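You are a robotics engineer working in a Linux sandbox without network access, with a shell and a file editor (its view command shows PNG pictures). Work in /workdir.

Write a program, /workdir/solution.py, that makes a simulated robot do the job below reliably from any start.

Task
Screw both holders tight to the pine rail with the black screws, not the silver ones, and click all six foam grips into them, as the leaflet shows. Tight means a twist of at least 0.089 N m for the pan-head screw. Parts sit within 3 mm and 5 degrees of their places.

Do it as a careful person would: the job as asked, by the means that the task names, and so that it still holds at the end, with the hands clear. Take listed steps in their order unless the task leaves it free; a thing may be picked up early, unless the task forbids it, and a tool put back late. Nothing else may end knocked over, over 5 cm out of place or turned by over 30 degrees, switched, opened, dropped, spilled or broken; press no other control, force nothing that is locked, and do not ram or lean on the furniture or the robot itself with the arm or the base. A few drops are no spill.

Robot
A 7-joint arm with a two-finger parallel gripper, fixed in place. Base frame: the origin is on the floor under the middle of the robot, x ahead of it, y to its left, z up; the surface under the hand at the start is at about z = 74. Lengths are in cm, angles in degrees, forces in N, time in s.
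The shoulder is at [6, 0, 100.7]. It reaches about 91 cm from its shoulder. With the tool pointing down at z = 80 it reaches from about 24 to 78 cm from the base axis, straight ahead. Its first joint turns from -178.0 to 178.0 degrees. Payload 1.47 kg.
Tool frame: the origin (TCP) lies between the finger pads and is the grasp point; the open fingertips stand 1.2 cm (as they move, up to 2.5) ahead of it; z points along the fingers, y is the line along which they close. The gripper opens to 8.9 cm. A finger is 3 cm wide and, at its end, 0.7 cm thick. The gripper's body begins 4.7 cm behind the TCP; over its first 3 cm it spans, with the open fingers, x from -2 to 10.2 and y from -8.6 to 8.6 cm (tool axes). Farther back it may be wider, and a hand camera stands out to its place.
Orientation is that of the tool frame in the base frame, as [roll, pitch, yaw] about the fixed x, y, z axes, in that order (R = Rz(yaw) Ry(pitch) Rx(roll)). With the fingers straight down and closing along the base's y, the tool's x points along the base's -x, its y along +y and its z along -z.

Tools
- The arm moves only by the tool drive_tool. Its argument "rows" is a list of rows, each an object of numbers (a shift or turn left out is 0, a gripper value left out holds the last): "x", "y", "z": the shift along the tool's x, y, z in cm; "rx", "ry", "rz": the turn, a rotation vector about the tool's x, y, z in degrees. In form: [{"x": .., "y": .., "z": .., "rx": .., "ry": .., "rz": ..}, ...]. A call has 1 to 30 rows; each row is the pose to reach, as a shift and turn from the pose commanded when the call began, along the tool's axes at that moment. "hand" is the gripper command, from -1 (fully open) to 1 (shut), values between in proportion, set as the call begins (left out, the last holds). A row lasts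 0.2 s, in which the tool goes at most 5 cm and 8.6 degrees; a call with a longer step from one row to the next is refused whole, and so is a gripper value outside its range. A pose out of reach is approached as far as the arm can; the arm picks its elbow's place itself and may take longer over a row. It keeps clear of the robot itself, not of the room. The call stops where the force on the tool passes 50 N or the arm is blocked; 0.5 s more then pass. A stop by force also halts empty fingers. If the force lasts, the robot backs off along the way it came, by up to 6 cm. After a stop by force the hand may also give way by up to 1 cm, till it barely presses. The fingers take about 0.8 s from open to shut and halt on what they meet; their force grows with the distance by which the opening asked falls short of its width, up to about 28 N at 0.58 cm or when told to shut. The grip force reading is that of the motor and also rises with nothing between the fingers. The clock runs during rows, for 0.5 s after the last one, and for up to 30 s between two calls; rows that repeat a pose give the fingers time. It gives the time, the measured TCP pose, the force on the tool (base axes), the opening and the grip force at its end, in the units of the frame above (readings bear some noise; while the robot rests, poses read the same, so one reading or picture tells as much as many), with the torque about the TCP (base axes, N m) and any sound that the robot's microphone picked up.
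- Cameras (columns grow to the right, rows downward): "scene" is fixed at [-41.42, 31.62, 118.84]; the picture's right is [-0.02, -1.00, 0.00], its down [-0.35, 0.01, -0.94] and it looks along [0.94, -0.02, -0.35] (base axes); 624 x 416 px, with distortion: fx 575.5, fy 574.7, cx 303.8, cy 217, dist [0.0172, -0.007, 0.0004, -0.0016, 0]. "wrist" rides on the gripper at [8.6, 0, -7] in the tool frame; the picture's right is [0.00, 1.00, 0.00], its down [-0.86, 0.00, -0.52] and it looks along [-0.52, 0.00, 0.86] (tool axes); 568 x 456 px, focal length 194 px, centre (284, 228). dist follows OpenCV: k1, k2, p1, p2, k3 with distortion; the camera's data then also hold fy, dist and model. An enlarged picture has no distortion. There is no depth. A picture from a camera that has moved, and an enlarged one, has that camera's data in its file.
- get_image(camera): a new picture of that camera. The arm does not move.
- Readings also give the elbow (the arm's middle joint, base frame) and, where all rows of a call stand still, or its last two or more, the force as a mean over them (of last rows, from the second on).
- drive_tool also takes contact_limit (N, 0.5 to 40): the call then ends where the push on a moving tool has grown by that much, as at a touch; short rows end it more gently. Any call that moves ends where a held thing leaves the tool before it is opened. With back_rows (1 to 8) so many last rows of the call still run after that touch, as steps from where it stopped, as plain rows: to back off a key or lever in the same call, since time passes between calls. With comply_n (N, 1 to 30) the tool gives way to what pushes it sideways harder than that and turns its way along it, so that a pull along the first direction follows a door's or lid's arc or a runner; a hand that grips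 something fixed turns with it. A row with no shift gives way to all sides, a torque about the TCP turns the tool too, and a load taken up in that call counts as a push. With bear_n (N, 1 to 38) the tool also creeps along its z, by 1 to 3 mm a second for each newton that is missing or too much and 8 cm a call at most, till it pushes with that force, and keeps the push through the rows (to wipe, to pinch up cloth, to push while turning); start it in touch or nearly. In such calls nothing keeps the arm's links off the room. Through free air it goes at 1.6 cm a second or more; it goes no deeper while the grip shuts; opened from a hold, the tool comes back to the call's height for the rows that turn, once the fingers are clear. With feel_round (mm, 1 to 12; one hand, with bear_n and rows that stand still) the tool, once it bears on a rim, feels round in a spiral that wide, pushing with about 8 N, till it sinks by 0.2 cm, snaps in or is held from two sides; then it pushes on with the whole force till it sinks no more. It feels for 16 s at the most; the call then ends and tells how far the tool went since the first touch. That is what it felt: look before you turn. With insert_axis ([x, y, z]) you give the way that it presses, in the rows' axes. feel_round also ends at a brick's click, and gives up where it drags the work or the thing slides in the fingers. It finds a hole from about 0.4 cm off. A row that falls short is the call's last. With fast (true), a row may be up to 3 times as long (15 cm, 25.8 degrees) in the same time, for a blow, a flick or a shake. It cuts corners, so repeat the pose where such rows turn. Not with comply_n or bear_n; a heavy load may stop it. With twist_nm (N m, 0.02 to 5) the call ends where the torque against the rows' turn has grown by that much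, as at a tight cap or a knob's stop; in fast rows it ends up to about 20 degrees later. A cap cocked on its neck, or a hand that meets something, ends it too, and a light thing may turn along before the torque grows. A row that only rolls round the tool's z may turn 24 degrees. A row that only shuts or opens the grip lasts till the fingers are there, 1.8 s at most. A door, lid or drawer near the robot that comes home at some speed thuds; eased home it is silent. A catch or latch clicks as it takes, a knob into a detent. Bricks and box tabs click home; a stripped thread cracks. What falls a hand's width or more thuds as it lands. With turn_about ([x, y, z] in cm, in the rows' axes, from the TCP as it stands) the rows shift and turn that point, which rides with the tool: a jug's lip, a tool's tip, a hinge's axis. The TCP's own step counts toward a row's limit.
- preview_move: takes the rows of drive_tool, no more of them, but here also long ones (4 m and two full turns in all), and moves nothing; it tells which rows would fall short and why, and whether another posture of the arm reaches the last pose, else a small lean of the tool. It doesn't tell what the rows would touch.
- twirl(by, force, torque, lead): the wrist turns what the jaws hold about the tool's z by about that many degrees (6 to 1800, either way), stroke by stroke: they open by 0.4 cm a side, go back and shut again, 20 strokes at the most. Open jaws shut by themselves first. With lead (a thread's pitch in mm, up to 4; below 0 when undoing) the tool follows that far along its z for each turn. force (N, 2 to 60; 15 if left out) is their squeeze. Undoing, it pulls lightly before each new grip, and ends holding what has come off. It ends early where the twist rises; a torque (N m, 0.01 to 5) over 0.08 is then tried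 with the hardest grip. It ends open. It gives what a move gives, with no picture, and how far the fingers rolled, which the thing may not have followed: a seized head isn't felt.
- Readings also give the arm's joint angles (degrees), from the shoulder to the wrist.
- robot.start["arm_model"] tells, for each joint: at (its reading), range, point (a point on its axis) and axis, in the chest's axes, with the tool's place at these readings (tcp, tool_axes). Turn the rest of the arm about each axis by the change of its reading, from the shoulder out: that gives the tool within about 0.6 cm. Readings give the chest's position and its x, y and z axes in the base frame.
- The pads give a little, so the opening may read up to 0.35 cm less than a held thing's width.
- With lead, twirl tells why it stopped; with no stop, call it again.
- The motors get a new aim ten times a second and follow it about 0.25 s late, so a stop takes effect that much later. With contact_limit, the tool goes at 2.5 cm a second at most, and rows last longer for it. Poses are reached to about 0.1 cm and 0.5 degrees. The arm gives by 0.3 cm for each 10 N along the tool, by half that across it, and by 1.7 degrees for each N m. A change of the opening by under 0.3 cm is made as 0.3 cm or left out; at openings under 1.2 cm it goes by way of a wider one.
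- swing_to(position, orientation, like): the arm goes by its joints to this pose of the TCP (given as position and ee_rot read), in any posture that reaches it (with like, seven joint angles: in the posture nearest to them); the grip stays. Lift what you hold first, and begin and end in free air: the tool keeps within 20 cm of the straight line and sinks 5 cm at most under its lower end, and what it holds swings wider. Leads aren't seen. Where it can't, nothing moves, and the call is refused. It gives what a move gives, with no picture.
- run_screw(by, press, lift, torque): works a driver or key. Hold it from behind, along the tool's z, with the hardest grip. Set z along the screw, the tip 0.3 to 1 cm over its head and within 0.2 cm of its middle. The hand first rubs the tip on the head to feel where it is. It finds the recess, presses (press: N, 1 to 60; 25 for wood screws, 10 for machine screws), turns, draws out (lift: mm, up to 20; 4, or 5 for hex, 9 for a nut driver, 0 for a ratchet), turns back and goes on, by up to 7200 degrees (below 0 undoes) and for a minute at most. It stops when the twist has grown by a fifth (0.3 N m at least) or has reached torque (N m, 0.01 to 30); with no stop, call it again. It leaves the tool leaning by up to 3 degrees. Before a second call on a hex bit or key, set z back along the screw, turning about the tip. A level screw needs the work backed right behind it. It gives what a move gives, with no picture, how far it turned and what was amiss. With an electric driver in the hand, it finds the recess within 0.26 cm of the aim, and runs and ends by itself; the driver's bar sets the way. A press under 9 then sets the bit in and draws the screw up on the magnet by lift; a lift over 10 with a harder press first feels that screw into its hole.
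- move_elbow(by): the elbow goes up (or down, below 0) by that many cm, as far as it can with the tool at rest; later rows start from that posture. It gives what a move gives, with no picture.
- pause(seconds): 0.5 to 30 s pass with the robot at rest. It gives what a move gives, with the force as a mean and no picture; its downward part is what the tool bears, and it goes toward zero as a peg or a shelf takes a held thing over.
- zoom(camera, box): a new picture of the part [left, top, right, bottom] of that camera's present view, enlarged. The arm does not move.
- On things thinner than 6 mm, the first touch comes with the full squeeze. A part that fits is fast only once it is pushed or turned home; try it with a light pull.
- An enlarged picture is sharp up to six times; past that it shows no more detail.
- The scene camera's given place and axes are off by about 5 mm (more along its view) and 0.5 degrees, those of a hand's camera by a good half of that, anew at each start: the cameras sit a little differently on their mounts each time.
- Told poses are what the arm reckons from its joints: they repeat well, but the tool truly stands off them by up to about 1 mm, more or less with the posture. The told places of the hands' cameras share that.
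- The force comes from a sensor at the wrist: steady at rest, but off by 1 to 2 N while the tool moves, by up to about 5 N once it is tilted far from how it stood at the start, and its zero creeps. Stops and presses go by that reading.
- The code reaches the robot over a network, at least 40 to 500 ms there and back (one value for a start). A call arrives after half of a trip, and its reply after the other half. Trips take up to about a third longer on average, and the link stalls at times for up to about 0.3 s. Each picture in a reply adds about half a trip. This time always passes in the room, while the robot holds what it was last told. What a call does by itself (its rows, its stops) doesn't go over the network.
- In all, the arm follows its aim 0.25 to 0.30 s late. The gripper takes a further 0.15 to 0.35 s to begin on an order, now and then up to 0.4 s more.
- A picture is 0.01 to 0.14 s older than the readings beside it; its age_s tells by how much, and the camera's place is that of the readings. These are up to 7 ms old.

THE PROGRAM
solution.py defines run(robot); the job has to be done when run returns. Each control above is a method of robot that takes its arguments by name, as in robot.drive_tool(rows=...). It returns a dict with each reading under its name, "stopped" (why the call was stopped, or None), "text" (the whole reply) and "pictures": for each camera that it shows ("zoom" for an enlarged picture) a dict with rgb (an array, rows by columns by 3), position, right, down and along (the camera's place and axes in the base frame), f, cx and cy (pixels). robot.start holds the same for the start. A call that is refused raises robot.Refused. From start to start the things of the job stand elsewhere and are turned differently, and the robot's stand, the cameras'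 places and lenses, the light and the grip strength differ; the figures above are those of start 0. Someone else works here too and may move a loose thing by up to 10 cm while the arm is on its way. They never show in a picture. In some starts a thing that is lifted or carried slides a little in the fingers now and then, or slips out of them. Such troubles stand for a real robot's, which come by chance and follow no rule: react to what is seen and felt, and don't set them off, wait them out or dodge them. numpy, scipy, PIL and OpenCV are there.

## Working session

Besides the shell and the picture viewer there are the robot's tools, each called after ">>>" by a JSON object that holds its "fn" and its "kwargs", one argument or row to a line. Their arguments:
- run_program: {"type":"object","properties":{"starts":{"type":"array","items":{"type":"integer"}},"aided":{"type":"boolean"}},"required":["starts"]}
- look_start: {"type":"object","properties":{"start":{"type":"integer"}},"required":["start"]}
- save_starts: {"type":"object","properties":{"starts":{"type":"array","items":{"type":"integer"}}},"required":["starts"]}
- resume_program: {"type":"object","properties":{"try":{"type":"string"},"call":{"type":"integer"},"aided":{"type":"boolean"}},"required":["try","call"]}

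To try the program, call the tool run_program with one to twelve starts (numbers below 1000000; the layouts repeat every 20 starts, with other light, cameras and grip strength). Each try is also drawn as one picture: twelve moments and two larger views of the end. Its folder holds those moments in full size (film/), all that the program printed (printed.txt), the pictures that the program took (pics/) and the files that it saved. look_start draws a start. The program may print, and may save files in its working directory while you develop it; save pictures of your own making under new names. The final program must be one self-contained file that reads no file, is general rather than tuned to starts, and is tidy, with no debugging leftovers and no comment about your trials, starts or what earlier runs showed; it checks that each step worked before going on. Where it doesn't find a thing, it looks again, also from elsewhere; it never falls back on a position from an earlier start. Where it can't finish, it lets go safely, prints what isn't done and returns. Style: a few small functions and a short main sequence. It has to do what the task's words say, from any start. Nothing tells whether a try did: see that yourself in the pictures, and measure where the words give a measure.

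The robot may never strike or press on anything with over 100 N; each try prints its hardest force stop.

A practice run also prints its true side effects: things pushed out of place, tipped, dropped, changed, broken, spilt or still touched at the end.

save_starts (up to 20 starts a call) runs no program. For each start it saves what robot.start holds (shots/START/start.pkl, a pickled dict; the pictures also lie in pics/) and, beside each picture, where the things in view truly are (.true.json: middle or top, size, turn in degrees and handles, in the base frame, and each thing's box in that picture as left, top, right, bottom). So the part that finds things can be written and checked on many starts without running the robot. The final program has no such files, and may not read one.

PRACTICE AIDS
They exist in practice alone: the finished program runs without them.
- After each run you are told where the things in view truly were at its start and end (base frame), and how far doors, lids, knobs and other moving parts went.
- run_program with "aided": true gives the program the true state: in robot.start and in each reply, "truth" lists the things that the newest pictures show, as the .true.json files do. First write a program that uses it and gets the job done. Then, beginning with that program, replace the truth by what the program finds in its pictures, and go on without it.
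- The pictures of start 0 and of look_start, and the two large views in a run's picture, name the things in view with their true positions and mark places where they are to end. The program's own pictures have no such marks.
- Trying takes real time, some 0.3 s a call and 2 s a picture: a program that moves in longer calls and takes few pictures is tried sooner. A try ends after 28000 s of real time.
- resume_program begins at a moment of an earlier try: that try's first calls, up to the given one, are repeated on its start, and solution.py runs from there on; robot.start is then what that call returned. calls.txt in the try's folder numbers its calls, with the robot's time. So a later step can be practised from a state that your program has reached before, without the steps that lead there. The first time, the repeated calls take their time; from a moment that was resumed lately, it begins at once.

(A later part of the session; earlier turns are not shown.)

View /workdir/runs/136_start226/film.png

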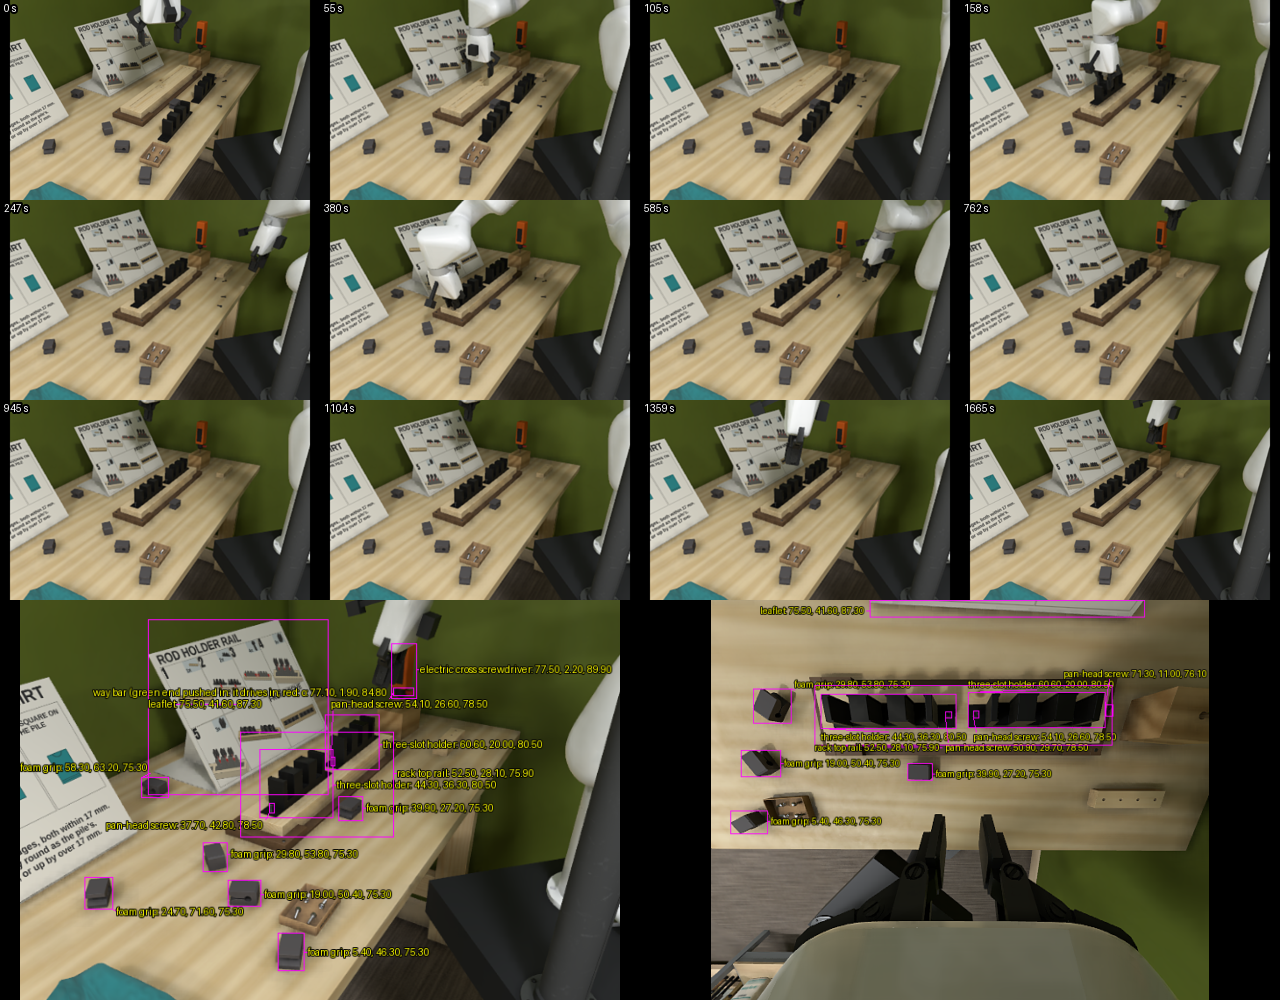

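```bash
cd /workdir && cat src/b_shapes.py src/e_space.py src/f_kinds.py
```

```text
# ---------------------------------------------------------------- shapes, as lists of convex pieces

# The rail's frame: x along it to the right, y away from the robot, z up from the bench top.
BENCH_HEIGHT, RAIL_TOP, SEAT = 74.0, 3.8, 3.5
HOLDER_AT, HOLE_AT, SLOT_AT = (-11.5, 11.5), (-9.3, 9.3), (-5.2, 0.0, 5.2)
HOLES = [np.array([holder + hole, 0, SEAT]) for holder in HOLDER_AT for hole in HOLE_AT]
JIG = [box((-26.2, 26.2), (-6.5, 6.5), (0, .6))] + [box((s * 19, s * 26.2), (-6.5, 6.5), (0, 1.7)) for s in (-1, 1)]
RAIL = [box((-24, 24), (-4.45, 4.45), (0, RAIL_TOP))]
# What stands round the jig: the bench top, the carton, the screw block, the wall and the next workplace.
BENCH_TOP = box((-58, 52), (-27, 38), (-10, -.3))
STATION = [box((-42.2, -31.7), (-22, -14), (0, 1.6)), box((26.8, 40.2), (-16.9, -13.1), (0, 2.2)),
           box((52.8, 70), (-90, 90), (-10, 90)), box((-99, -59), (-24, 3), (0, 5))]
# Where things may stand before the bench has been looked over.
UNSEEN = [box((-58, 52), (-27, 38), (0, 6.5)), box((-58, 52), (12, 38), (0, 27)), box((27.5, 52), (-27, 38), (0, 23))]
# Where the hand goes to look at the rail's holes: point, yaw, lean, and the holes' numbers.
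SIGHTINGS = [((0, -8, 24), 90, 15, (0, 1, 2, 3)), ((-14, 0, 13), 180, 0, (0,)), ((4.5, 0, 11), 180, 0, (1, 2)),
             ((-3, 0, 14), 180, -20, (1, 2)), ((6, -2, 12), 165, 35, (1, 2)), ((-6, -2, 12), 15, 35, (1, 2)),
             ((-4.5, 0, 11), 0, 0, (1, 2)), ((3, 0, 14), 0, -20, (1, 2)), ((13, 0, 13), 0, 0, (3,))]
HOME, NEXT_LEAFLET = hand_at((0, -12, 26), 90, 15), shift((-51, 20, 0))
# A leaflet's origin is the middle of its lower edge; its sheet leans back along y.
SHEET, SHEET_LEAN = [box((-21, 21), (0, 29.7), (-5, 0))], turn(62 * X)
# A holder's origin is under its middle.
HOLDER_TOP, TAB, SLOT_FLOOR, FOAM_TOP = 6.0, 0.4, 1.7, 5.9
HOLDER = [box((-10.4, 10.4), (-1.7, 1.7), (0, TAB)), box((-7.45, 7.45), (-1.7, 1.7), (0, SLOT_FLOOR))] + [
    box((side * a, side * b), (-1.7, 1.7), (0, HOLDER_TOP))
    for side in (-1, 1) for a, b in ((1.15, 4.05), (6.35, 7.45))]
SUNK_HOLDER = [np.maximum(piece, (-99, -99, RAIL_TOP - SEAT)) for piece in HOLDER]
# A foam grip's origin is its middle; z points to the notch, y runs along the notch.
FOAM = [prism([(side * x, z) for side in (-1, 1) for x, z in ((1.15, -2.1), (1.3, -1.95), (1.3, 2.1))], (-1.4, 1.4))]
# A screw's origin is the middle of its head; z points away from the tip.
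SCREW_TIP = 1.78
SCREW = [lathe((.45, -.19), (.45, .1), (.36, .2)), lathe((.235, -.19), (.235, -1.66), (.16, -SCREW_TIP))]
PILOT_HOLE, SCREW_HEAD = [lathe((.278, 0))], [lathe((.29, .2)), lathe((.365, .2))]
# The driver's origin is the tip of its bit; z points up the handle.
HANDLE = [np.array([16.6 * Z + corner * ((1.55, 1.55, 4.9) + 0.5 * way / norm(way))
                    for corner in box(*[(-1, 1)] * 3) for way in box(*[(0, 1)] * 3)[1:]])]
BIT = [lathe((.05, .06), (.25, .7), (.29, 1.1), (.29, 1.5))]
DRIVER = HANDLE + BIT + [lathe((.33, 1.5), (.33, 8.6)), lathe((.8, 8.6), (3.2, 9.7), (3.2, 10.7))]
# Its block, in the frame of the driver as it stands in the block's socket.
DRIVER_REST, BLOCK_TOP = 0.6, 6.4
TOOL_BLOCK, SOCKET = [box((-5.25, 5.25), (-3.5, 3.5), (-DRIVER_REST, BLOCK_TOP))], [lathe((.56, BLOCK_TOP))]


def fingertip(width):
    """How far the fingertips stand ahead of the TCP at an opening."""
    return np.interp(width, (0, 2.8, 4, 6, 7.5, 8.87), (2.5, 2.52, 2.44, 2.12, 1.72, 1.2))


def hand_shape(width):
    inner, tip = width / 2, fingertip(width)
    pieces = [prism(((-2.2, -4.7), (2.2, -4.7), (3.7, -15), (-3.7, -15)), (-5.1, 5.1))]
    for side in (-1, 1):
        plate = ((-1.5, tip - 3.8), (1.5, tip - 3.8), (1.5, tip - .2), (1.3, tip), (-1.3, tip), (-1.5, tip - .2))
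        knuckle = box((-.7, .7), (inner * .77 + 5.3,), (tip - 6.2, tip - 7.2))
        pieces += [piece * (1, side, 1) for piece in (
            prism(plate, (inner, inner + .7)),
            box((-.75, .75), (inner + .7, inner + 1.4), (tip - 3.8, tip - .8)),
            box((-1.3, 1.3), (inner + .2, inner + 1.7), (tip - 3.8, tip - 7)),
            np.vstack([knuckle, box((-.8, .8), (inner + 1.5,), (tip - 3.9, tip - 7.2))]))]
    return pieces


# The camera and the socket on the other side of the hand, which the camera does not see.
HAND_BACK = [prism(((7.6, -8), (9.6, -6.5), (10.9, -8.7), (3.7, -15)), (-1.6, 1.6)),
             box((-5.6, -3), (-1.7, 1.7), (-12, -8.2))]


def cloud(shape):
    """Points on the edges and diagonals of a shape's pieces."""
    pairs = np.array([pair for piece in shape for pair in itertools.combinations(piece[::len(piece) // 14 + 1], 2)])
    return np.vstack(shape + [pairs[:, 0] * part + pairs[:, 1] * (1 - part) for part in (.25, .5, .75)])


# ---------------------------------------------------------------- free space


class Space:
    """Tells where the hand can be among `things`, at one opening and with a load (points in the tool frame)."""

    def __init__(self, chain, things, width, load=np.zeros((0, 3))):
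        pieces = [(piece, pose) for shape, pose in things for piece in shape]
        self.frames = np.array([inverse(pose @ shift((piece.min(0) + piece.max(0)) / 2)) for piece, pose in pieces])
        self.halves = np.array([np.ptp(piece, axis=0) / 2 for piece, _ in pieces])
        self.chain, self.hand = chain, np.vstack([cloud(hand_shape(width) + HAND_BACK), load])
        self.margins = 0.15 + 0.07 * np.maximum(fingertip(width) - self.hand[:, 2], 0)

    def distances(self, points, boxes=slice(None)):
        frames = self.frames[boxes]
        return (abs(frames[:, :3, :3] @ points.T + frames[:, :3, 3:]) - self.halves[boxes, :, None]).max(1)

    def room(self, pose):
        """What the hand has to spare at a pose."""
        near = self.distances(apply(pose, [-4 * Z]))[:, 0] < norm(self.hand + 4 * Z, axis=1).max() + 3
        return (self.distances(apply(pose, self.hand), near) - self.margins).min(initial=3)

    def in_sight(self, point, eye):
        return self.distances(point + np.geomspace(0.02, 1, 30)[:, None] * (eye - point)).min() > 0.15

    def links_clear(self, joints):
        pose, points, _ = self.chain.forward(joints)
        bends = [points[3], points[5], points[6], apply(pose, -19 * Z)]
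        return self.distances(np.vstack([np.linspace(*link, 7) for link in zip(bends, bends[1:])])).min() > 5.5

    def posture(self, pose, spare=0.0, headroom=0.0):
        """Joint angles for a free pose from which the hand can also rise by `headroom`, or None."""
        joints = self.chain.posture(pose) if self.room(pose) > spare else None
        if joints is None or self.chain.solve(raised(pose, headroom), joints) is None or not self.links_clear(joints):
            return None
        return joints

    def allows(self, pose, spare=0.0, headroom=6.0):
        return self.posture(pose, spare, headroom) is not None

    def route(self, start, first, goal, last):
        """The lowest free way from one posture to another, as poses (up, across and down), or None."""
        count = int(max(gap(start, goal) / 3, abs(last - first).max() / 8)) + 2
        parts = np.linspace(0, 1, count)
        postures = [first + (last - first) * part for part in parts]
        turns = [self.chain.forward(joints)[0] for joints in postures]
        inward = Z - 0.7 * heading(yaw_of(origin(start) + origin(goal)))
        for height, bow in ((0, 0), (7, 0), (11, 0), (15, 0), (19, 0), (11, 7), (15, 8), (19, 10), (11, 20), (22, 22)):
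            ends = [np.maximum(origin(pose), (-999, -999, BENCH_HEIGHT + height)) for pose in (start, goal)]
            points = [ends[0] + (ends[1] - ends[0]) * k + bow * inward * (1 - (2 * k - 1) ** 4) for k in parts]
            poses = [shift(point - origin(pose)) @ pose for point, pose in zip(points, turns)]
            if all(self.room(pose) > 0.8 for pose in poses[1:-1]):
                solved = (self.chain.solve(pose, joints) for pose, joints in zip(poses, postures))
                if all(joints is not None and self.links_clear(joints) for joints in solved):
                    return [shift(ends[0] - origin(start)) @ start, *poses[1:-1], shift(ends[1] - origin(goal)) @ goal, goal]
        return None


# ---------------------------------------------------------------- the things of the job

# How a thing shows from above: low in `tone` by `contrast` at all `heights`, in a stencil of `frames` at one of the `yaws`.
Looks = namedtuple('Looks', 'tone contrast heights step frames yaws match')
# Where the fingers may close on a thing, along which axis, how wide it is there, and how awkward that is.
Hold = namedtuple('Hold', 'point across width cost')
SQUARE = [turn(angle * Z) for angle in (0, 180, 90, 270)]


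class Thing:
    """A thing, where it was last seen.

    `rests` are its poses on a level surface, in a frame under its middle, the usual one first; `spins` leave it the same.
    `loose`, `lying` and `gripped` tell how far its pose may be off (see fit_outline) when it is seen from afar, from
    close by and in the fingers.
    """
    rests, spins, middle, tone = [np.eye(4)], SQUARE[:2], np.zeros(3), staticmethod(View.woodiness)
    depth, hover, squash = 1.5, 3.5, 0.0
    leans, twists, slides = (0, 15, -15, 30, -30, 42, -38, 52, 60), (0, -15, 15, -30, 30, -42, 42), (0, -1.1, 1.1)
    yaws, asides, tilts = (0, 180), (0,), (25 * X, -25 * X, 25 * Y, -25 * Y)

    def __init__(self, pose):
        self.pose, self.driven = pose, False

    def yaw(self):
        return yaw_of(axis(self.pose @ inverse(self.rests[0]), X))

    def guesses(self, floor, tilts=(0 * X,)):
        """How it may lie on a surface at this height; with `tilts`, propped up on an edge."""
        point = [*apply(self.pose, self.middle)[:2], floor]
        return [level(point, self.yaw() + yaw) @ shift((0, aside, norm(tilt) / 60)) @ turn(tilt) @ rest
                for yaw, aside, tilt, rest in itertools.product(self.yaws, self.asides, tilts, self.rests)]

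    def has_its_colour(self, views):
        return True

    def orient(self, views):
        """Settle what the outline leaves open; False if the views do not tell."""
        return True

    def fit(self, views, guess, slack, reach, others):
        return fit_outline(views, self.shape, guess, np.array(slack), reach, self.tone, others)

    def grasps(self, floor):
        """Ways to take it where it lies: their cost, the tool's pose, the width and the opening."""
        for hold, side in itertools.product(self.holds, (-90, 90)):
            point, across = apply(self.pose, hold.point), axis(self.pose, hold.across)
            for lean, twist, slide in itertools.product(self.leans, self.twists, self.slides):
                pose = hand_at(point, yaw_of(across) + side + twist, lean, (slide, 0, self.depth))
                lift = max(floor + 0.4 - apply(pose, [(-1.2, 0, 2.2), (1.2, 0, 2.2)])[:, 2].min(), 0)
                cost = hold.cost + abs(lean) / 20 + abs(twist) / 8 + abs(slide) / 2 + lift
                if abs(across[2]) < 0.7 and lift < 2.3 - self.depth:
                    for play in (1.6, 0.7):
                        yield cost - play, raised(pose, lift), hold.width, hold.width + play + abs(twist) / 20


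class Leaflet(Thing):
    name, count, shape, rests = 'leaflet', 1, SHEET, [SHEET_LEAN]
    looks = Looks(View.paper_edges, 0.25, (0,), 0.4, ((21, 0.5, 1), (22, 0.6, 0)), range(-90, 90), 0.5)


class Driver(Thing):
    name, count, shape, rests = 'screwdriver', 1, DRIVER, [shift(DRIVER_REST * Z)]
    looks = Looks(View.dullness, 0.4, (12.6, 22.4), 0.25, ((2.2, 2.2, 1), (3, 3, -0.5)), range(-42, 43, 6), 0.25)
    middle, radius, hover, tone = 16 * Z, 9, 7, staticmethod(View.dullness)
    loose, lying, gripped = (1, 1, .01, .3, .3, 8), (.03, .1, .1, 0, 0, 0), (.5, .02, .5, .3, 3, 0)
    spins, on_its_side = SQUARE, shift((-13, 0, 2.6)) @ turn(90 * Y)

    def guesses(self, floor, tilts=()):
        return [self.pose]

    def fit(self, views, guess, slack, reach, others):
        about = shift(self.middle)
        pose, share = fit_outline(views, [HANDLE[0] - self.middle], guess @ about, np.array(slack), reach, self.tone)
        return pose @ inverse(about), share

    def grasps(self, floor):
        for spin, lean in itertools.product(self.spins, (-46, -52)):
            pose = self.pose @ spin @ hand_at(17.5 * Z, 0, lean, (0, 0, 0.7))
            yield abs(wrap(yaw_of(axis(pose, Z)) - yaw_of(origin(pose)))) / 10 - lean / 10, pose, 4.1, 6.2


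class Socket(Thing):
    looks = Looks(View.specks, 0.35, (0,), 0.1, ((0.4, 0.4, 1), (0.7, 0.7, 0), (2, 2, -1)), (0,), 0.1)


class Holder(Thing):
    name, count, shape, middle, radius = 'holder', 2, HOLDER, 1.5 * Z, 12
    rests, tilts = [np.eye(4), shift((0, 1.5, 1.7)) @ turn(90 * X)], (20 * X, -20 * X, 12 * Y, -12 * Y)
    looks = Looks(View.woodiness, 0.6, (0.2,), 0.3,
                  ((10.3, 1.6, 1), (10.6, 1.9, 0), (11.6, 2.9, -0.6)), range(0, 180, 2), 0.4)
    loose, lying, gripped = (1, 1, .01, .1, .1, 4), (.5, .5, 0, 0, 0, 2), (.5, .01, .02, .1, .3, .3)
    set_down, seated = (.3, .3, .3, 2, 2, 1), (.15, .15, 0, 0, 0, .1)
    holds = [Hold((x, 0, 4.6), *way) for way in ((Y, 3.4, 0), (X, 2.9, 5)) for x in (-2.6, 2.6)]
    twists, slides = (0,), (0,)


class Foam(Thing):
    name, count, shape, radius = 'foam grip', 6, FOAM, 3.6
    rests = [shift(1.3 * Z) @ turn(90 * Y), shift(1.4 * Z) @ turn(90 * Y) @ turn(90 * Z), shift(2.1 * Z)]
    yaws = (0, 45, 90, 135, 180)
    looks = Looks(View.woodiness, 0.45, (0.3, 2.4), 0.2,
                  ((2, 1.3, 1), (2.3, 1.6, 0), (3, 2.3, -0.7)), range(0, 180, 6), 0.35)
    loose, lying, gripped = (1, 1, .05, .5, .5, 15), (.5, .5, .02, 0, 0, 8), (.15, .05, .3, .5, 3, .5)
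    holds, squash = [Hold((0, 0, 0), *way) for way in ((Y, 2.8, 0), (X, 2.6, 0), (Z, 4.2, 1.5))], 0.8
    # The grasp from behind that leaves its foot free, with the opening for it.
    fitting = inverse(rests[0]) @ hand_at((0.9, 0, 0.1), 180, 62, (-1.5, 0, 2.5)), 4.2

    def orient(self, views):
        poses = [self.pose @ quarter @ turn(half * X) for quarter in SQUARE[::2] for half in (0, 180)]
        DEBUG('notch', np.array([notch_match(views, pose) for pose in poses]))
        best = max(poses, key=lambda pose: notch_match(views, pose))
        if notch_match(views, best) > 0.25:
            self.pose = best
        return self.pose is best


class Screw(Thing):
    name, count, shape, radius = 'screw', 4, SCREW, 2.2
    rests = [shift((0.6, 0, 0.47)) @ turn(81 * Y), shift(0.2 * Z) @ turn(180 * Y), shift(SCREW_TIP * Z)]
    looks = Looks(View.specks, 0.35, (0.35,), 0.125,
                  ((0.9, 0.25, 1), (1.3, 0.6, 0), (1.8, 0.9, -1)), range(0, 180, 15), 0.25)
    yaws, asides, tilts = range(0, 360, 60), (0, -0.45, 0.45), (-21 * Y, 31 * Y)
    spins, middle, depth, hover = SQUARE, -0.6 * Z, 2.13, 1.6
    loose, lying, gripped = (.5, .5, .05, .5, .5, 20), (.5, .5, .01, 0, 0, 15), (.02, .03, .25, 3, 1.5, 0)
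    holds = [Hold(0 * Z, Y, 0.9, 0), Hold(-1.1 * Z, Y, 0.6, 4), Hold(-1.1 * Z, X, 0.6, 4), Hold(-0.8 * Z, Z, 2, 3)]
    fitting = inverse(rests[0]) @ hand_at(origin(rests[0]), 180, 62, (-1.13, 0, 2.13)), 2.4

    def has_its_colour(self, views):
        """Whether its shank is black, and not silver."""
        shank = apply(self.pose, [np.linspace(0 * Z, -1.5 * Z)])
        return any(np.median(sample(view.grey(), view.pixels(shank))) < 0.4 * np.percentile(view.grey(), 90)
                   for view in views)

    def orient(self, views):
        shank = axis(self.pose, Z)
        self.pose = level(origin(self.pose), yaw_of(shank)) @ turn(np.degrees(np.arccos(np.clip(shank[2], -1, 1))) * Y)
        return True


def search(views, area, kind, known):
    """What the views seem to show of this kind on an area (its pose and half sizes), with how well it matches."""
    looks = kind.looks
    points = np.float32(grid(*area, looks.step))
    total = count = np.zeros(points.shape[:2])
    for view in views:
        shown, tone = view.clear(known), looks.tone(view)
        layers = [view.pixels(points + height * Z) for height in looks.heights]
        seen = np.min([sample(shown, pixels) for pixels in layers], 0)
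        tones = np.max([sample(tone, pixels) for pixels in layers], 0)
        if seen.any():
            total = total + seen * np.clip((np.percentile(tones[seen > 0], 65) - tones) / looks.contrast, 0, 1)
            count = count + seen
    plan = np.float32(total / np.maximum(count, 1))
    scores = np.array([cv2.filter2D(plan, -1, stencil(yaw, looks.step, looks.frames), borderType=cv2.BORDER_CONSTANT)
                       for yaw in looks.yaws])
    best, found = scores.max(0), []
    while best.max() > looks.match:
        row, column = np.unravel_index(best.argmax(), best.shape)
        spot = level(points[row, column], yaw_of(axis(area[0], X)) + looks.yaws[scores[:, row, column].argmax()])
        found.append((kind(spot @ kind.rests[0]), best.max()))
        length, width, _ = looks.frames[0]
        best[(abs(apply(inverse(spot), points)[..., :2]) < (length + width + .6, 1.5 * width + .6)).all(2)] = 0
    return found
```

```bash
cd /workdir && cat src/g_bench.py src/h_handling.py
```

```text
# ---------------------------------------------------------------- the bench

ASKEW = (1, 1, 0.5, 15, 15, 15)


class Bench:
    """What is known of the workplace, and how the arm gets round it and looks at it."""

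    def __init__(self, arm):
        self.arm, self.rail = arm, None
        self.leaflet = self.stand = self.arrival = None
        self.held = self.grasp = self.span = None
        self.loose, self.fitted = [], []
        self.doubts, self.balked = [], []  # where a part has given trouble, and the grasps that the fingers did not reach
        self.snaps, self.efforts = {}, {}  # for each pocket: the snaps heard before it was filled, and the force it took

    def things(self, *without):
        things = [(RAIL + STATION, self.rail), (SHEET, self.rail @ NEXT_LEAFLET @ SHEET_LEAN)]
        things += [(UNSEEN, self.rail)] if self.stand is None else [(SHEET, self.leaflet), (TOOL_BLOCK, self.stand)]
        return things + [(part.shape, part.pose) for part in self.loose + self.fitted if part not in (self.held, *without)]

    def space(self, width=None, *without, load=True):
        things = self.things(*without) + [(JIG + [BENCH_TOP], self.rail)]
        points = apply(inverse(self.grasp), cloud(self.held.shape)) if self.held and load else np.zeros((0, 3))
        return Space(self.arm.chain, things, width or self.arm.width, points)

    def plan(self, space, goals):
        """The first of the goals that can be reached, its posture, and the routes there: direct, or else by way of HOME."""
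        arm, home = self.arm, self.rail @ HOME
        for stops, first, goal in itertools.product(([], [home]), (arm.joints, arm.chain.posture(arm.pose)), goals):
            poses = [arm.pose, *stops, goal]
            postures = [first] + [space.posture(pose) for pose in poses[1:]]
            if all(joints is not None for joints in postures):
                routes = [space.route(*leg) for leg in zip(poses, postures, poses[1:], postures[1:])]
                if all(routes):
                    return goal, postures[-1], routes
        return None

    def travel(self, *goals):
        """Go round all things to the first of the goals that is free, and return it."""
        arm, space = self.arm, self.space()
        arm.bend_elbow()
        plan = self.plan(space, goals)
        if not plan:
            raise Trouble('the hand finds no free way')
        goal, joints, routes = plan
        self.arrival, wary = None, {'contact_limit': 6} if self.held else {}
        for route in routes:
            for leg, options in ((route[:1], {}), (route[1:-1], {}), (route[-1:], wary)):
                stopped = (len(leg) > 1 or norm(leg[0] - arm.pose) > 0.1) and arm.move(*leg, step=3.5, rest=1, **options)
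                if stopped:
                    raise Trouble(stopped)
        if not self.held and abs(arm.joints - joints).max() > 12 and space.room(goal) > 2.5:
            arm.swing(goal, joints)
        DEBUG('travel', arm, goal, joints)
        self.arrival = goal
        return goal

    def back_out(self):
        """Leave a tight place: go up, and over to where the last journey ended; each time a little higher."""
        arm = self.arm
        arrival = arm.pose if self.arrival is None else self.arrival
        self.arrival = raised(arrival, max(2, arm.pose[2, 3] - arrival[2, 3]))
        arm.move(raised(arm.pose, self.arrival[2, 3] - arm.pose[2, 3]), self.arrival, step=1.5)

    def find_rail(self):
        arm = self.arm
        shoulder, height = arm.chain.points[0] * (1, 1, 0), BENCH_HEIGHT + 38
        arm.move(raised(arm.pose, max(height - arm.pose[2, 3], 0)))
        for yaw in yaw_of(origin(arm.pose) - shoulder) + np.array([-10, -45, 25, -80, 60, -25]):
            pose = hand_at(shoulder + 45 * heading(yaw) + height * Z, yaw, 15)
            arm.swing(pose, arm.chain.posture(pose))
            rail, match = find_jig(arm.look())
            if match > 0.45:
                arm.move(rail @ hand_at((0, -8, 35), 90, 15), rest=1)
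                self.rail, match = find_jig(arm.look())
                if match > 0.45 and self.calibrate():
                    return
        raise Trouble('the rail is not in sight')

    def calibrate(self):
        """Find the camera's true mount and the rail's exact place, from its holes seen from several sides."""
        sights, space = [], self.space()
        for point, yaw, lean, numbers in SIGHTINGS:
            pose = self.rail @ hand_at(point, yaw, lean)
            if space.allows(pose):
                self.travel(pose)
                for hole in (HOLES[number] for number in numbers):
                    view = self.arm.look(apply(self.rail, hole), 2.5)
                    off, match = slide_outline(view, PILOT_HOLE, self.rail @ shift(hole), 1.6, 1)
                    sights += [(hole, view, view.pixels(apply(self.rail, hole) + off))] * int(match > 0.6)
                if len(sights) < 3:
                    return False

        def misses(values):
            rail = self.rail @ level(values[6:9], values[9])
            return np.concatenate([values[:6] * 0.02, values[8:9] * 0.5] + [
                (View(view.picture, values[:6], view.tool, view.width).pixels(apply(rail, hole)) - pixel)
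                * norm(apply(rail, hole) - view.eye) / view.f for hole, view, pixel in sights])

        best = least_squares(misses, np.zeros(10), loss='soft_l1', f_scale=0.02)
        DEBUG('calibrated', len(sights), best.x, abs(best.fun).max())
        if len(sights) < 9 or np.median(abs(best.fun)) > 0.04:
            return False
        self.arm.mount, self.rail = best.x[:6], self.rail @ level(best.x[6:9], best.x[9])
        return True

    def viewpoints(self, point, distance, yaws=()):
        """Tool poses that show a point well clear of the fingers, from as nearly above as may be."""
        bearing = yaw_of(point - self.arm.chain.points[0])
        return [hand_at(point, yaw, lean, (8.6 - 0.19 * far, 0, 0.98 * far - 7))
                for lean in (11, 22, 33, 44, 55) for far in (distance, distance + 6, distance + 14)
                for yaw in (*yaws, bearing, bearing - 35, bearing + 35)]

    def find(self, kind, views, known):
        """The likeliest things of a kind that are still to be fitted: on the bench or, if dropped, on the rail."""
        fixed = [(RAIL + STATION[:2] + JIG[kind is Screw:], self.rail), (SHEET, self.rail @ NEXT_LEAFLET @ SHEET_LEAN)]
        seen = search(views, (self.rail @ shift((-3.5, 5.5, 0)), 54.5, 32.2), kind, known + fixed)
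        if self.stand is not None:
            holes = [(SCREW_HEAD, self.rail @ shift(hole)) for hole in HOLES]
            seen += search(views, (raised(self.rail, RAIL_TOP), 24, 4.45), kind, known + holes)
        seen.sort(key=lambda found: sum(doubt for pose, doubt in self.doubts if gap(found[0].pose, pose) < 1.5) - found[1])
        DEBUG('scores', kind.name, np.array([score for _, score in seen[:kind.count + 2]]))
        return [part for part, _ in seen[:kind.count - sum(type(part) is kind for part in self.fitted)]]

    def survey(self, aside=0):
        """Look over the whole bench and list the loose things on it."""
        views, wide = [], []
        for x, y in [(x, -13) for x in (36, 17, -2, -22, -43)] + [(x, 12) for x in (-43, -22, -2, 17, 36)]:
            point = apply(self.rail, (x + aside, y + aside, 0))
            self.travel(*self.viewpoints(point, 41))
            views.append(self.arm.look(point, 21))
            wide += [self.arm.look(point, 60)] if x > 0 else []
        known, found = [(part.shape, part.pose) for part in self.fitted], {}
        for kind in (Leaflet, Driver, Holder, Foam, Screw):
            found[kind] = self.find(kind, views + wide * (kind is Driver), known)
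            known += [(kind.shape + TOOL_BLOCK * (kind is Driver), part.pose) for part in found[kind]]
        DEBUG('survey', self, found, views + wide)
        if self.stand is None:
            if not (found[Leaflet] and found[Driver]):
                raise Trouble('the leaflet or the screwdriver is not in sight')
            self.leaflet, self.stand = found[Leaflet][0].pose, found[Driver][0].pose
        self.loose = found[Driver] + found[Holder] + found[Foam] + found[Screw]

    def fit(self, part, views, guesses, slack, reach, least=0.4):
        """Bring a part's pose up to date from the views. Returns the share of its outline seen, or 0 if under `least`."""
        others = self.things(part)[2:] + [(RAIL, self.rail)] * int(part.pose[2, 3] < BENCH_HEIGHT + 3)
        if self.held not in (None, part):
            others.append((self.held.shape, self.arm.pose @ inverse(self.grasp)))
        pose, share = max((part.fit(views, guess, slack, reach, others) for guess in guesses), key=lambda fit: fit[1])
        DEBUG('fit', self, part, pose, share, views)
        if share < least:
            return 0
        part.pose = pose
        return share

    def two_views(self, part):
        """Close views of a part from its two sides."""
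        point, space, views, yaw = apply(part.pose, part.middle), self.space(), [], facing(self.arm.pose)
        yaw += wrap(part.yaw() - yaw, 180)
        poses = self.viewpoints(point, 17 + part.radius, (yaw, yaw + 180))
        pairs = ([pose @ shift(side * Y) for side in (-base, base)] for base in (10, 4) for pose in poses)
        for pose in next((pair for pair in pairs if all(space.allows(pose, 1, 2) for pose in pair)), []):
            self.travel(pose)
            views.append(self.arm.look(point, part.radius + 0.5))
        if not views:
            raise Trouble(f'there is no room to look at a {part.name}')
        return views

    def floor(self, part):
        """The height of the bench, the jig or the rail under a part."""
        point = apply(inverse(self.rail) @ part.pose, part.middle)
        tops = [piece[-1, 2] for piece in JIG + RAIL if (abs(point - piece.mean(0)) < np.ptp(piece, axis=0) / 2)[:2].all()]
        return self.rail[2, 3] + max(tops, default=0)

    @contextlib.contextmanager
    def trusting(self, part, doubt):
        """After trouble with a part, what is seen at its place counts for less."""
        self.doubts.append((part.pose, doubt))
        yield
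        self.doubts.pop()

    def inspect(self, part):
        """Look closely at a loose part. Returns whether it is seen to lie flat in the usual way, and which way round."""
        with self.trusting(part, 0.25):
            views, floor, reach = self.two_views(part), self.floor(part), min(0.2 * part.radius, 1.5)
            flat = self.fit(part, views, part.guesses(floor), part.loose, reach, 0.2)
            askew = flat < 0.7 and self.fit(part, views, part.guesses(floor, part.tilts), ASKEW, reach, 1.25 * flat)
            if max(flat, askew) < 0.4 or not part.has_its_colour(views):
                raise Trouble(f'a {part.name} is not where it was seen')
        return part.orient(views) and not askew and abs(part.pose[2, 2] - part.rests[0][2, 2]) < 0.1


# ---------------------------------------------------------------- handling

LEAST_SQUEEZE = 0.7  # N


def nearest(bench, kind, place):
    parts = [part for part in bench.loose if type(part) is kind]
    if not parts:
        raise Trouble(f'no loose {kind.name} is in sight')
    return min(parts, key=lambda part: gap(part.pose, place))


def lower(arm, goal, force=3.0, beyond=0.0):
    """Come straight down to a pose, gently. Returns how far above it the hand has stopped."""
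    for height, step in ((0.5, 0.4), (-beyond, 0.08)):
        if arm.pose[2, 3] > goal[2, 3] + height + 0.1 and arm.move(raised(goal, height), step=step, contact_limit=force):
            break
    return arm.pose[2, 3] - goal[2, 3]


def hovers(arm, space, part, pose):
    """Poses above a grasp from which nothing hides the part."""
    eye = apply(pose @ inverse(arm.camera.tool), arm.camera.eye)
    heights = part.hover + np.array([0, 2, 5, 9])
    return [raised(pose, height) for height in heights if space.in_sight(apply(part.pose, part.middle), eye + height * Z)]


def grip_part(arm, part, width, firmness=1.0):
    """Shut the fingers on a hard part. Squeeze a soft one a little; while it jitters in them, anew and harder."""
    arm.grip(width - firmness * part.squash if part.squash else 0)
    if arm.stopped and firmness < 1:
        arm.grip(width + 1)
        grip_part(arm, part, width, firmness + 0.15)


def single_out(arm, screw, opening):
    """While the fingers have closed on two screws side by side, edge toward the head of the one and try again."""
    way = heading(facing(arm.pose))
    for _ in range(8):
        if arm.width < 1.15:
            return
        arm.grip(opening)
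        arm.move(shift(np.copysign(0.25, way @ axis(screw.pose, Z)) * way) @ arm.pose, contact_limit=3)
        arm.grip(0)


def pick(bench, part, grasp, width, opening, firmness=1.0):
    """Take a part, the tool at `grasp` in the part's frame, after a last look from just above."""
    arm, planned = bench.arm, part.pose
    arm.grip(opening)
    bench.travel(*hovers(arm, bench.space(opening, part), part, planned @ grasp))
    if not bench.fit(part, [arm.look(apply(planned, part.middle), part.radius)], [planned], part.lying, 0.5, 0.22):
        raise Trouble(f'a {part.name} has been moved')
    arm.move(raised(part.pose @ grasp, part.hover - 0.3), step=1.5)
    above = lower(arm, part.pose @ grasp, 2.5, 0.15 * isinstance(part, Screw))
    DEBUG('lowered', above)
    if above > 0.65:
        bench.balked.append(planned @ grasp)
        raise Trouble(f'the fingers met something beside a {part.name}')
    grip_part(arm, part, width, firmness)
    if isinstance(part, Screw) and width < 1:
        single_out(arm, part, opening)
    off = origin(inverse(part.pose @ grasp) @ arm.pose) * (1, 0, 1)
    bench.held, bench.grasp, bench.span = part, grasp @ shift(off), width
    check_grip(bench)
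    arm.move(raised(arm.pose, 8 if isinstance(part, Driver) else 2), step=0.7)
    check_grip(bench)


def ways_down(bench, part, grasp):
    """Poses, at or just over its usual rest, in which a part held at `grasp` leaves the hand clear of the bench top."""
    space = Space(bench.arm.chain, [([BENCH_TOP], np.eye(4))], 4)
    rests = [getattr(part, 'on_its_side', part.rests[0]) @ spin for spin in part.spins]
    steep = [rest for rest in rests if (rest @ grasp)[2, 2] + abs((rest @ grasp)[2, 1]) / 2 < -0.45]
    return [raised(rest, max(-space.room(rest @ grasp), 0)) for rest in steep if space.room(rest @ grasp) > -1.2]


def take(bench, part):
    """Take a part in the plainest way that has room, keeps it in sight and, if may be, lets it be laid down as usual."""
    arm, spaces = bench.arm, {}

    def cost(way):
        return way[0] + abs(wrap(facing(way[1]) - yaw_of(origin(way[1]) - arm.chain.points[0]))) / 150

    ways = sorted(part.grasps(bench.floor(part)), key=cost)
    ways = [way for way in ways if not any(np.allclose(way[1], pose, atol=0.2) for pose in bench.balked)]
    with bench.trusting(part, 0.1):
        for spare, anyhow, (_, pose, width, opening) in itertools.product((0, -0.2, -0.5), (False, True), ways):
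            space = spaces[opening] = spaces.get(opening) or bench.space(opening, part)
            grasp = inverse(part.pose) @ pose
            if space.allows(pose, spare, 8) and (anyhow or ways_down(bench, part, grasp)):
                if bench.plan(bench.space(opening), hovers(arm, space, part, pose)):
                    DEBUG('take', part.name, _, spare, anyhow, width, opening, axis(inverse(bench.rail) @ pose, Z))
                    return pick(bench, part, grasp, width, opening)
        raise Trouble(f'there is no room to take a {part.name}')


def check_grip(bench):
    if abs(bench.arm.width - bench.span) > 0.5 + bench.held.squash or bench.arm.squeeze < LEAST_SQUEEZE:
        raise Trouble(f'the {bench.held.name} is not in the fingers as it should be')


def look_in_hand(bench, least=0.4, slips=(0,)):
    """See how the held part sits in the fingers now, after it may have slid down by one of the `slips`."""
    arm, part = bench.arm, bench.held
    check_grip(bench)
    part.pose = arm.pose @ inverse(bench.grasp)
    view = arm.look(apply(part.pose, part.middle), part.radius)
    guesses = [raised(part.pose, -slip) for slip in slips]
    if not any(bench.fit(part, [view], guesses, part.gripped, reach, least) for reach in (0.6, 2)):
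        raise Trouble(f'the {part.name} has shifted in the fingers')
    bench.grasp = inverse(part.pose) @ arm.pose


def carry(bench, places, offset):
    """Bring the held part to an offset (in the rail's axes) from the first of the places that has room; return that."""
    space = bench.space(bench.span + 0.6, load=False)
    places = [place for headroom in (15, 9, 3) for place in places if space.allows(place @ bench.grasp, -0.1, headroom)]
    goals = [shift(axis(bench.rail, offset)) @ place @ bench.grasp for place in places]
    goal = bench.travel(*goals)
    return next(place for place, other in zip(places, goals) if other is goal)


def handy(bench, places):
    """The places, sorted by how little the wrist has to turn to bring the held part there."""
    def spin(place):
        joints = bench.arm.chain.posture(place @ bench.grasp)
        return 999 if joints is None else abs(joints - bench.arm.joints).max()
    return sorted(places, key=spin)


def release(bench, play=1.0):
    arm, part = bench.arm, bench.held
    part.pose = arm.pose @ inverse(bench.grasp)
    arm.grip(bench.span + play)
    if arm.squeeze > 2:
        arm.grip(arm.width + 1.5)
    bench.held = None
    arm.move(raised(arm.pose, part.hover + 1), step=1)


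def resting_places(bench, points):
    """Poses for the held part at these points: first those where its fitting grasp has room, last those as it is held."""
    part = bench.held
    spots = [bench.rail @ level(point, yaw) for point in points for yaw in (180, 0, 200, -20, 220, -40, 165, 15, 270, 90)]
    rests = ways_down(bench, part, bench.grasp)
    if rests and hasattr(part, 'fitting'):
        empty = bench.space(part.fitting[1], *(other for other in bench.loose if isinstance(other, Holder)), load=False)
        hand = raised(part.rests[0] @ part.fitting[0], 1.2)
        yield from (spot @ rest for spot in spots if empty.allows(spot @ hand, 1) for rest in rests)
    yield from (spot @ rest for spot in spots for rest in rests)
    held = turn(turn_of(bench.arm.pose @ inverse(bench.grasp)))
    lowest = min(apply(held, cloud(part.shape))[:, 2].min(), apply(held @ bench.grasp, cloud(hand_shape(1)))[:, 2].min())
    yield from (spot @ raised(held, -lowest) for spot in spots)


def lay_out(bench, near):
    """Lay the held part on a free spot before the rail."""
    space = bench.space(bench.span + 1)
    points = sorted(itertools.product(range(-28, 25, 4), (-14, -18, -11, -22), (0,)),
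                    key=lambda point: norm(apply(bench.rail, point) - origin(near)) + 10 * abs(point[1] + 14))
    points = [point for point in points if norm(apply(bench.rail, point) - origin(bench.held.pose)) > 3.5]
    free = (place for place in resting_places(bench, points) if space.allows(raised(place @ bench.grasp, 1.5), 1))
    place = carry(bench, list(itertools.islice(free, 8)), 3 * Z)
    lower(bench.arm, place @ bench.grasp, 2.0, 0.1)
    release(bench)


def sweep_off_jig(bench, screw):
    """If a screw lies against the jig's low edge, set one finger on that edge and draw it away. Returns whether it did."""
    arm, (x, y, z) = bench.arm, origin(inverse(bench.rail) @ screw.pose)
    if not (abs(x) < 17.3 and 6.5 < abs(y) < 7.7 and 0.35 < z < 0.7):
        return False
    arm.grip(2)
    space, side = bench.space(2, screw), np.sign(y)
    edge = bench.rail @ shift((x, y - 0.65 * side, 0.75)) @ turn(90 * (1 + side) * Z)
    hands = [edge @ turn(roll * X) @ hand_at(-Y, yaw, 0, fingertip(2) * Z) for roll in (11, 0) for yaw in (0, 180)]
    over = bench.travel(*(raised(hand, 2) for hand in hands if space.allows(hand, -0.3)))
    lower(arm, raised(over, -2), 1.5, 0.2)
    arm.move(shift(axis(edge, -2.2 * Y)) @ arm.pose, step=0.15, contact_limit=8)
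    arm.move(raised(arm.pose, 3), step=1)
    screw.pose = shift(axis(edge, -1.3 * Y)) @ screw.pose
    return True


def take_for_fitting(bench, kind, place):
    """Take a screw or a foam grip from behind; lay it out anew till the hand has room for that."""
    part = nearest(bench, kind, place)
    grasp, opening = part.fitting
    for _ in range(5):
        known = bench.inspect(part)
        x, y, _ = apply(inverse(bench.rail), origin(part.pose))
        space = bench.space(opening, part)
        for spin in part.spins if known and abs(x) < 30 and y < -8 else ():
            if space.allows(raised(part.pose @ spin @ grasp, 0.5), 0.3):
                return pick(bench, part, spin @ grasp, part.holds[0].width, opening, 0.58)  # squashed foam would wedge
        if not (kind is Screw and sweep_off_jig(bench, part)):
            take(bench, part)
            lay_out(bench, place)
    raise Trouble(f'a {part.name} does not stay as it is laid')
```

```bash
cd /workdir && ls runs/136_start226 runs/136_start226/pics | head -20; head -3 runs/136_start226/calls.txt | cut -c1-250; ls runs/136_start226/pics | grep png | wc -l; cat src/c_arm.py
```

```text
runs/136_start226:
calls.txt
film
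film.png
pics
printed.txt
solution.py

runs/136_start226/pics:
000_scene.json
000_scene.png
000_wrist.json
000_wrist.png
005_wrist.json
005_wrist.png
007_wrist.json
007_wrist.png
013_zoom.json
013_zoom.png
015_zoom.json
1 1.2 s drive_tool
2 4.7 s swing_to
3 6.2 s pause
263
# ---------------------------------------------------------------- the arm

LEAST_BEND = 33  # of the elbow, which is straight at 23 degrees


class Trouble(Exception):
    """A step did not work."""


class Chain:
    """The arm's kinematics."""

    def __init__(self, start):
        model, chest = start['arm_model'], np.array(start['chest position'])
        self.zero, self.limits = np.array(model['at']), np.array(model['range']).T
        self.limits[0, 3] = LEAST_BEND
        self.points, self.axes = chest + model['point'], np.array([a / norm(a) for a in model['axis']])
        self.tool = shift(chest + model['tcp']) @ turn(turn_of(np.array(model['tool_axes']).T))

    def forward(self, joints):
        """The tool's pose, and a point and the direction of each joint's axis."""
        pose, points, axes = np.eye(4), [], []
        for point, direction, angle in zip(self.points, self.axes, joints - self.zero):
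            points.append(apply(pose, point))
            axes.append(axis(pose, direction))
            pose = pose @ shift(point) @ turn(direction * angle) @ shift(-point)
        return pose @ self.tool, np.array(points), np.array(axes)

    def solve(self, goal, joints, margin=0):
        """Joint angles near the given ones that reach the goal and keep a margin from their limits, or None."""
        for _ in range(30):
            joints = np.clip(joints, self.limits[0] + margin, self.limits[1] - margin)
            pose, points, axes = self.forward(joints)
            miss = np.r_[origin(goal) - origin(pose), 25 * np.radians(turn_of(goal @ inverse(pose)))]
            if norm(miss) < 0.05:
                return joints
            slopes = np.vstack([np.cross(axes, origin(pose) - points).T, 25 * axes.T])
            step = np.degrees(slopes.T @ np.linalg.solve(slopes @ slopes.T + np.eye(6), miss))
            joints = joints + step * min(1, 25 / np.abs(step).max())
        return None

    def posture(self, goal):
        """An elbow-up posture that reaches the goal, or None."""
        bearing = yaw_of(apply(goal, -24.7 * Z) - self.points[0])
        joints = self.solve(goal, [bearing, 10, 0, 90, 0, 70, wrap(bearing - facing(goal))], 6)
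        return joints if joints is not None and abs(joints[2]) < 45 and joints[5] > 0 else None


class Arm:
    """The robot's controls, in terms of poses in the base frame."""

    def __init__(self, robot):
        self.robot, self.chain, self.mount, self.heard = robot, Chain(robot.start), np.zeros(6), Counter()
        self.note(robot.start)
        self.camera = View(robot.start['pictures']['wrist'], self.mount, self.pose, self.width)

    def note(self, reply):
        self.pose = shift(reply['position'])
        self.pose[:3, :3] = Rotation.from_euler('xyz', reply['ee_rot'], degrees=True).as_matrix()
        self.joints = np.array(reply['joint angles'])
        self.width, self.squeeze = reply['gripper_width'], reply['finger_force']
        self.force, self.torque = np.array(reply.get('mean force', reply['force'])), np.array(reply['wrist_torque'])
        self.heard.update(re.findall(r'\w+', ' '.join(re.findall('^heard(.*)', reply['text'], re.MULTILINE))))
        self.stopped = reply.get('stopped')

    def follow(self, poses, **options):
        """One call through these poses. Returns why it was stopped, or None."""
        moves = [inverse(self.pose) @ pose for pose in poses]
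        rows = [dict(zip(('x', 'y', 'z', 'rx', 'ry', 'rz'), np.r_[origin(m), turn_of(m)].tolist())) for m in moves]
        self.note(self.robot.drive_tool(rows=rows, **options))
        return self.stopped

    def move(self, *goals, step=4.0, rest=0, **options):
        """Go straight from goal to goal, `step` cm a row. Returns why it was stopped, or None."""
        poses = [pose for leg in zip((self.pose, *goals), goals) for pose in between(*leg, step)] + [goals[-1]] * rest
        for first in range(0, len(poses), 30):
            stopped = self.follow(poses[first:first + 30], **options)
            if stopped or gap(self.pose, poses[first:first + 30][-1]) > 1.5:
                return stopped or 'the arm fell short'
        return None

    def centre(self, goal):
        """Close the last gap to the upright line through a pose."""
        for _ in range(5):
            aim = raised(goal, self.pose[2, 3] - goal[2, 3])
            if gap(self.pose, aim) > 0.05:
                self.move(aim, rest=1)

    def swing(self, goal, joints):
        """Go by the joints to a posture, if the arm finds a way."""
        angles = Rotation.from_matrix(goal[:3, :3]).as_euler('xyz', degrees=True).tolist()
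        with contextlib.suppress(self.robot.Refused):
            self.robot.swing_to(position=origin(goal).tolist(), orientation=angles, like=joints.tolist())
            self.note(self.robot.pause(seconds=0.5))

    def bend_elbow(self):
        """Bring back an elbow that has come straight, keeping the hand's direction."""
        if self.joints[3] < LEAST_BEND + 2:
            nearer = shift(2.5 * heading(yaw_of(self.chain.points[0] - origin(self.pose)))) @ self.pose
            self.swing(nearer, self.joints + (50 - self.joints[3]) * np.array([0, -0.5, 0, 1, 0, -0.5, 0]))

    def rest(self, seconds=0.6):
        """Stand still, and return the force on the tool."""
        self.follow([self.pose] * round(5 * seconds))
        return self.force

    def grip(self, width):
        self.follow([self.pose] * 5, hand=float(np.clip(1 - 2 * width / 8.87, -1, 1)))
        if abs(self.width - width) > 0.15 and self.squeeze < 2:
            self.rest(1)
        return self.width

    def look(self, point=None, radius=None):
        """A wrist picture: the whole view, or enlarged to show `radius` cm round a point."""
        if point is None:
            picture = self.robot.get_image(camera='wrist')['pictures']['wrist']
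        else:
            seen = apply(self.camera.tool @ inverse(self.pose), point)
            size = np.array(self.camera.rgb.shape[1::-1])
            half = size / 2 * np.clip(2.3 * radius * self.camera.f / norm(seen - self.camera.eye) / size[1], 1 / 6, 1)
            middle = np.clip(self.camera.pixels(seen), half, size - half)
            corners = np.r_[middle - half, middle + half].round().astype(int).tolist()
            picture = self.robot.zoom(camera='wrist', box=corners)['pictures']['zoom']
        return View(picture, self.mount, self.pose, self.width)
```

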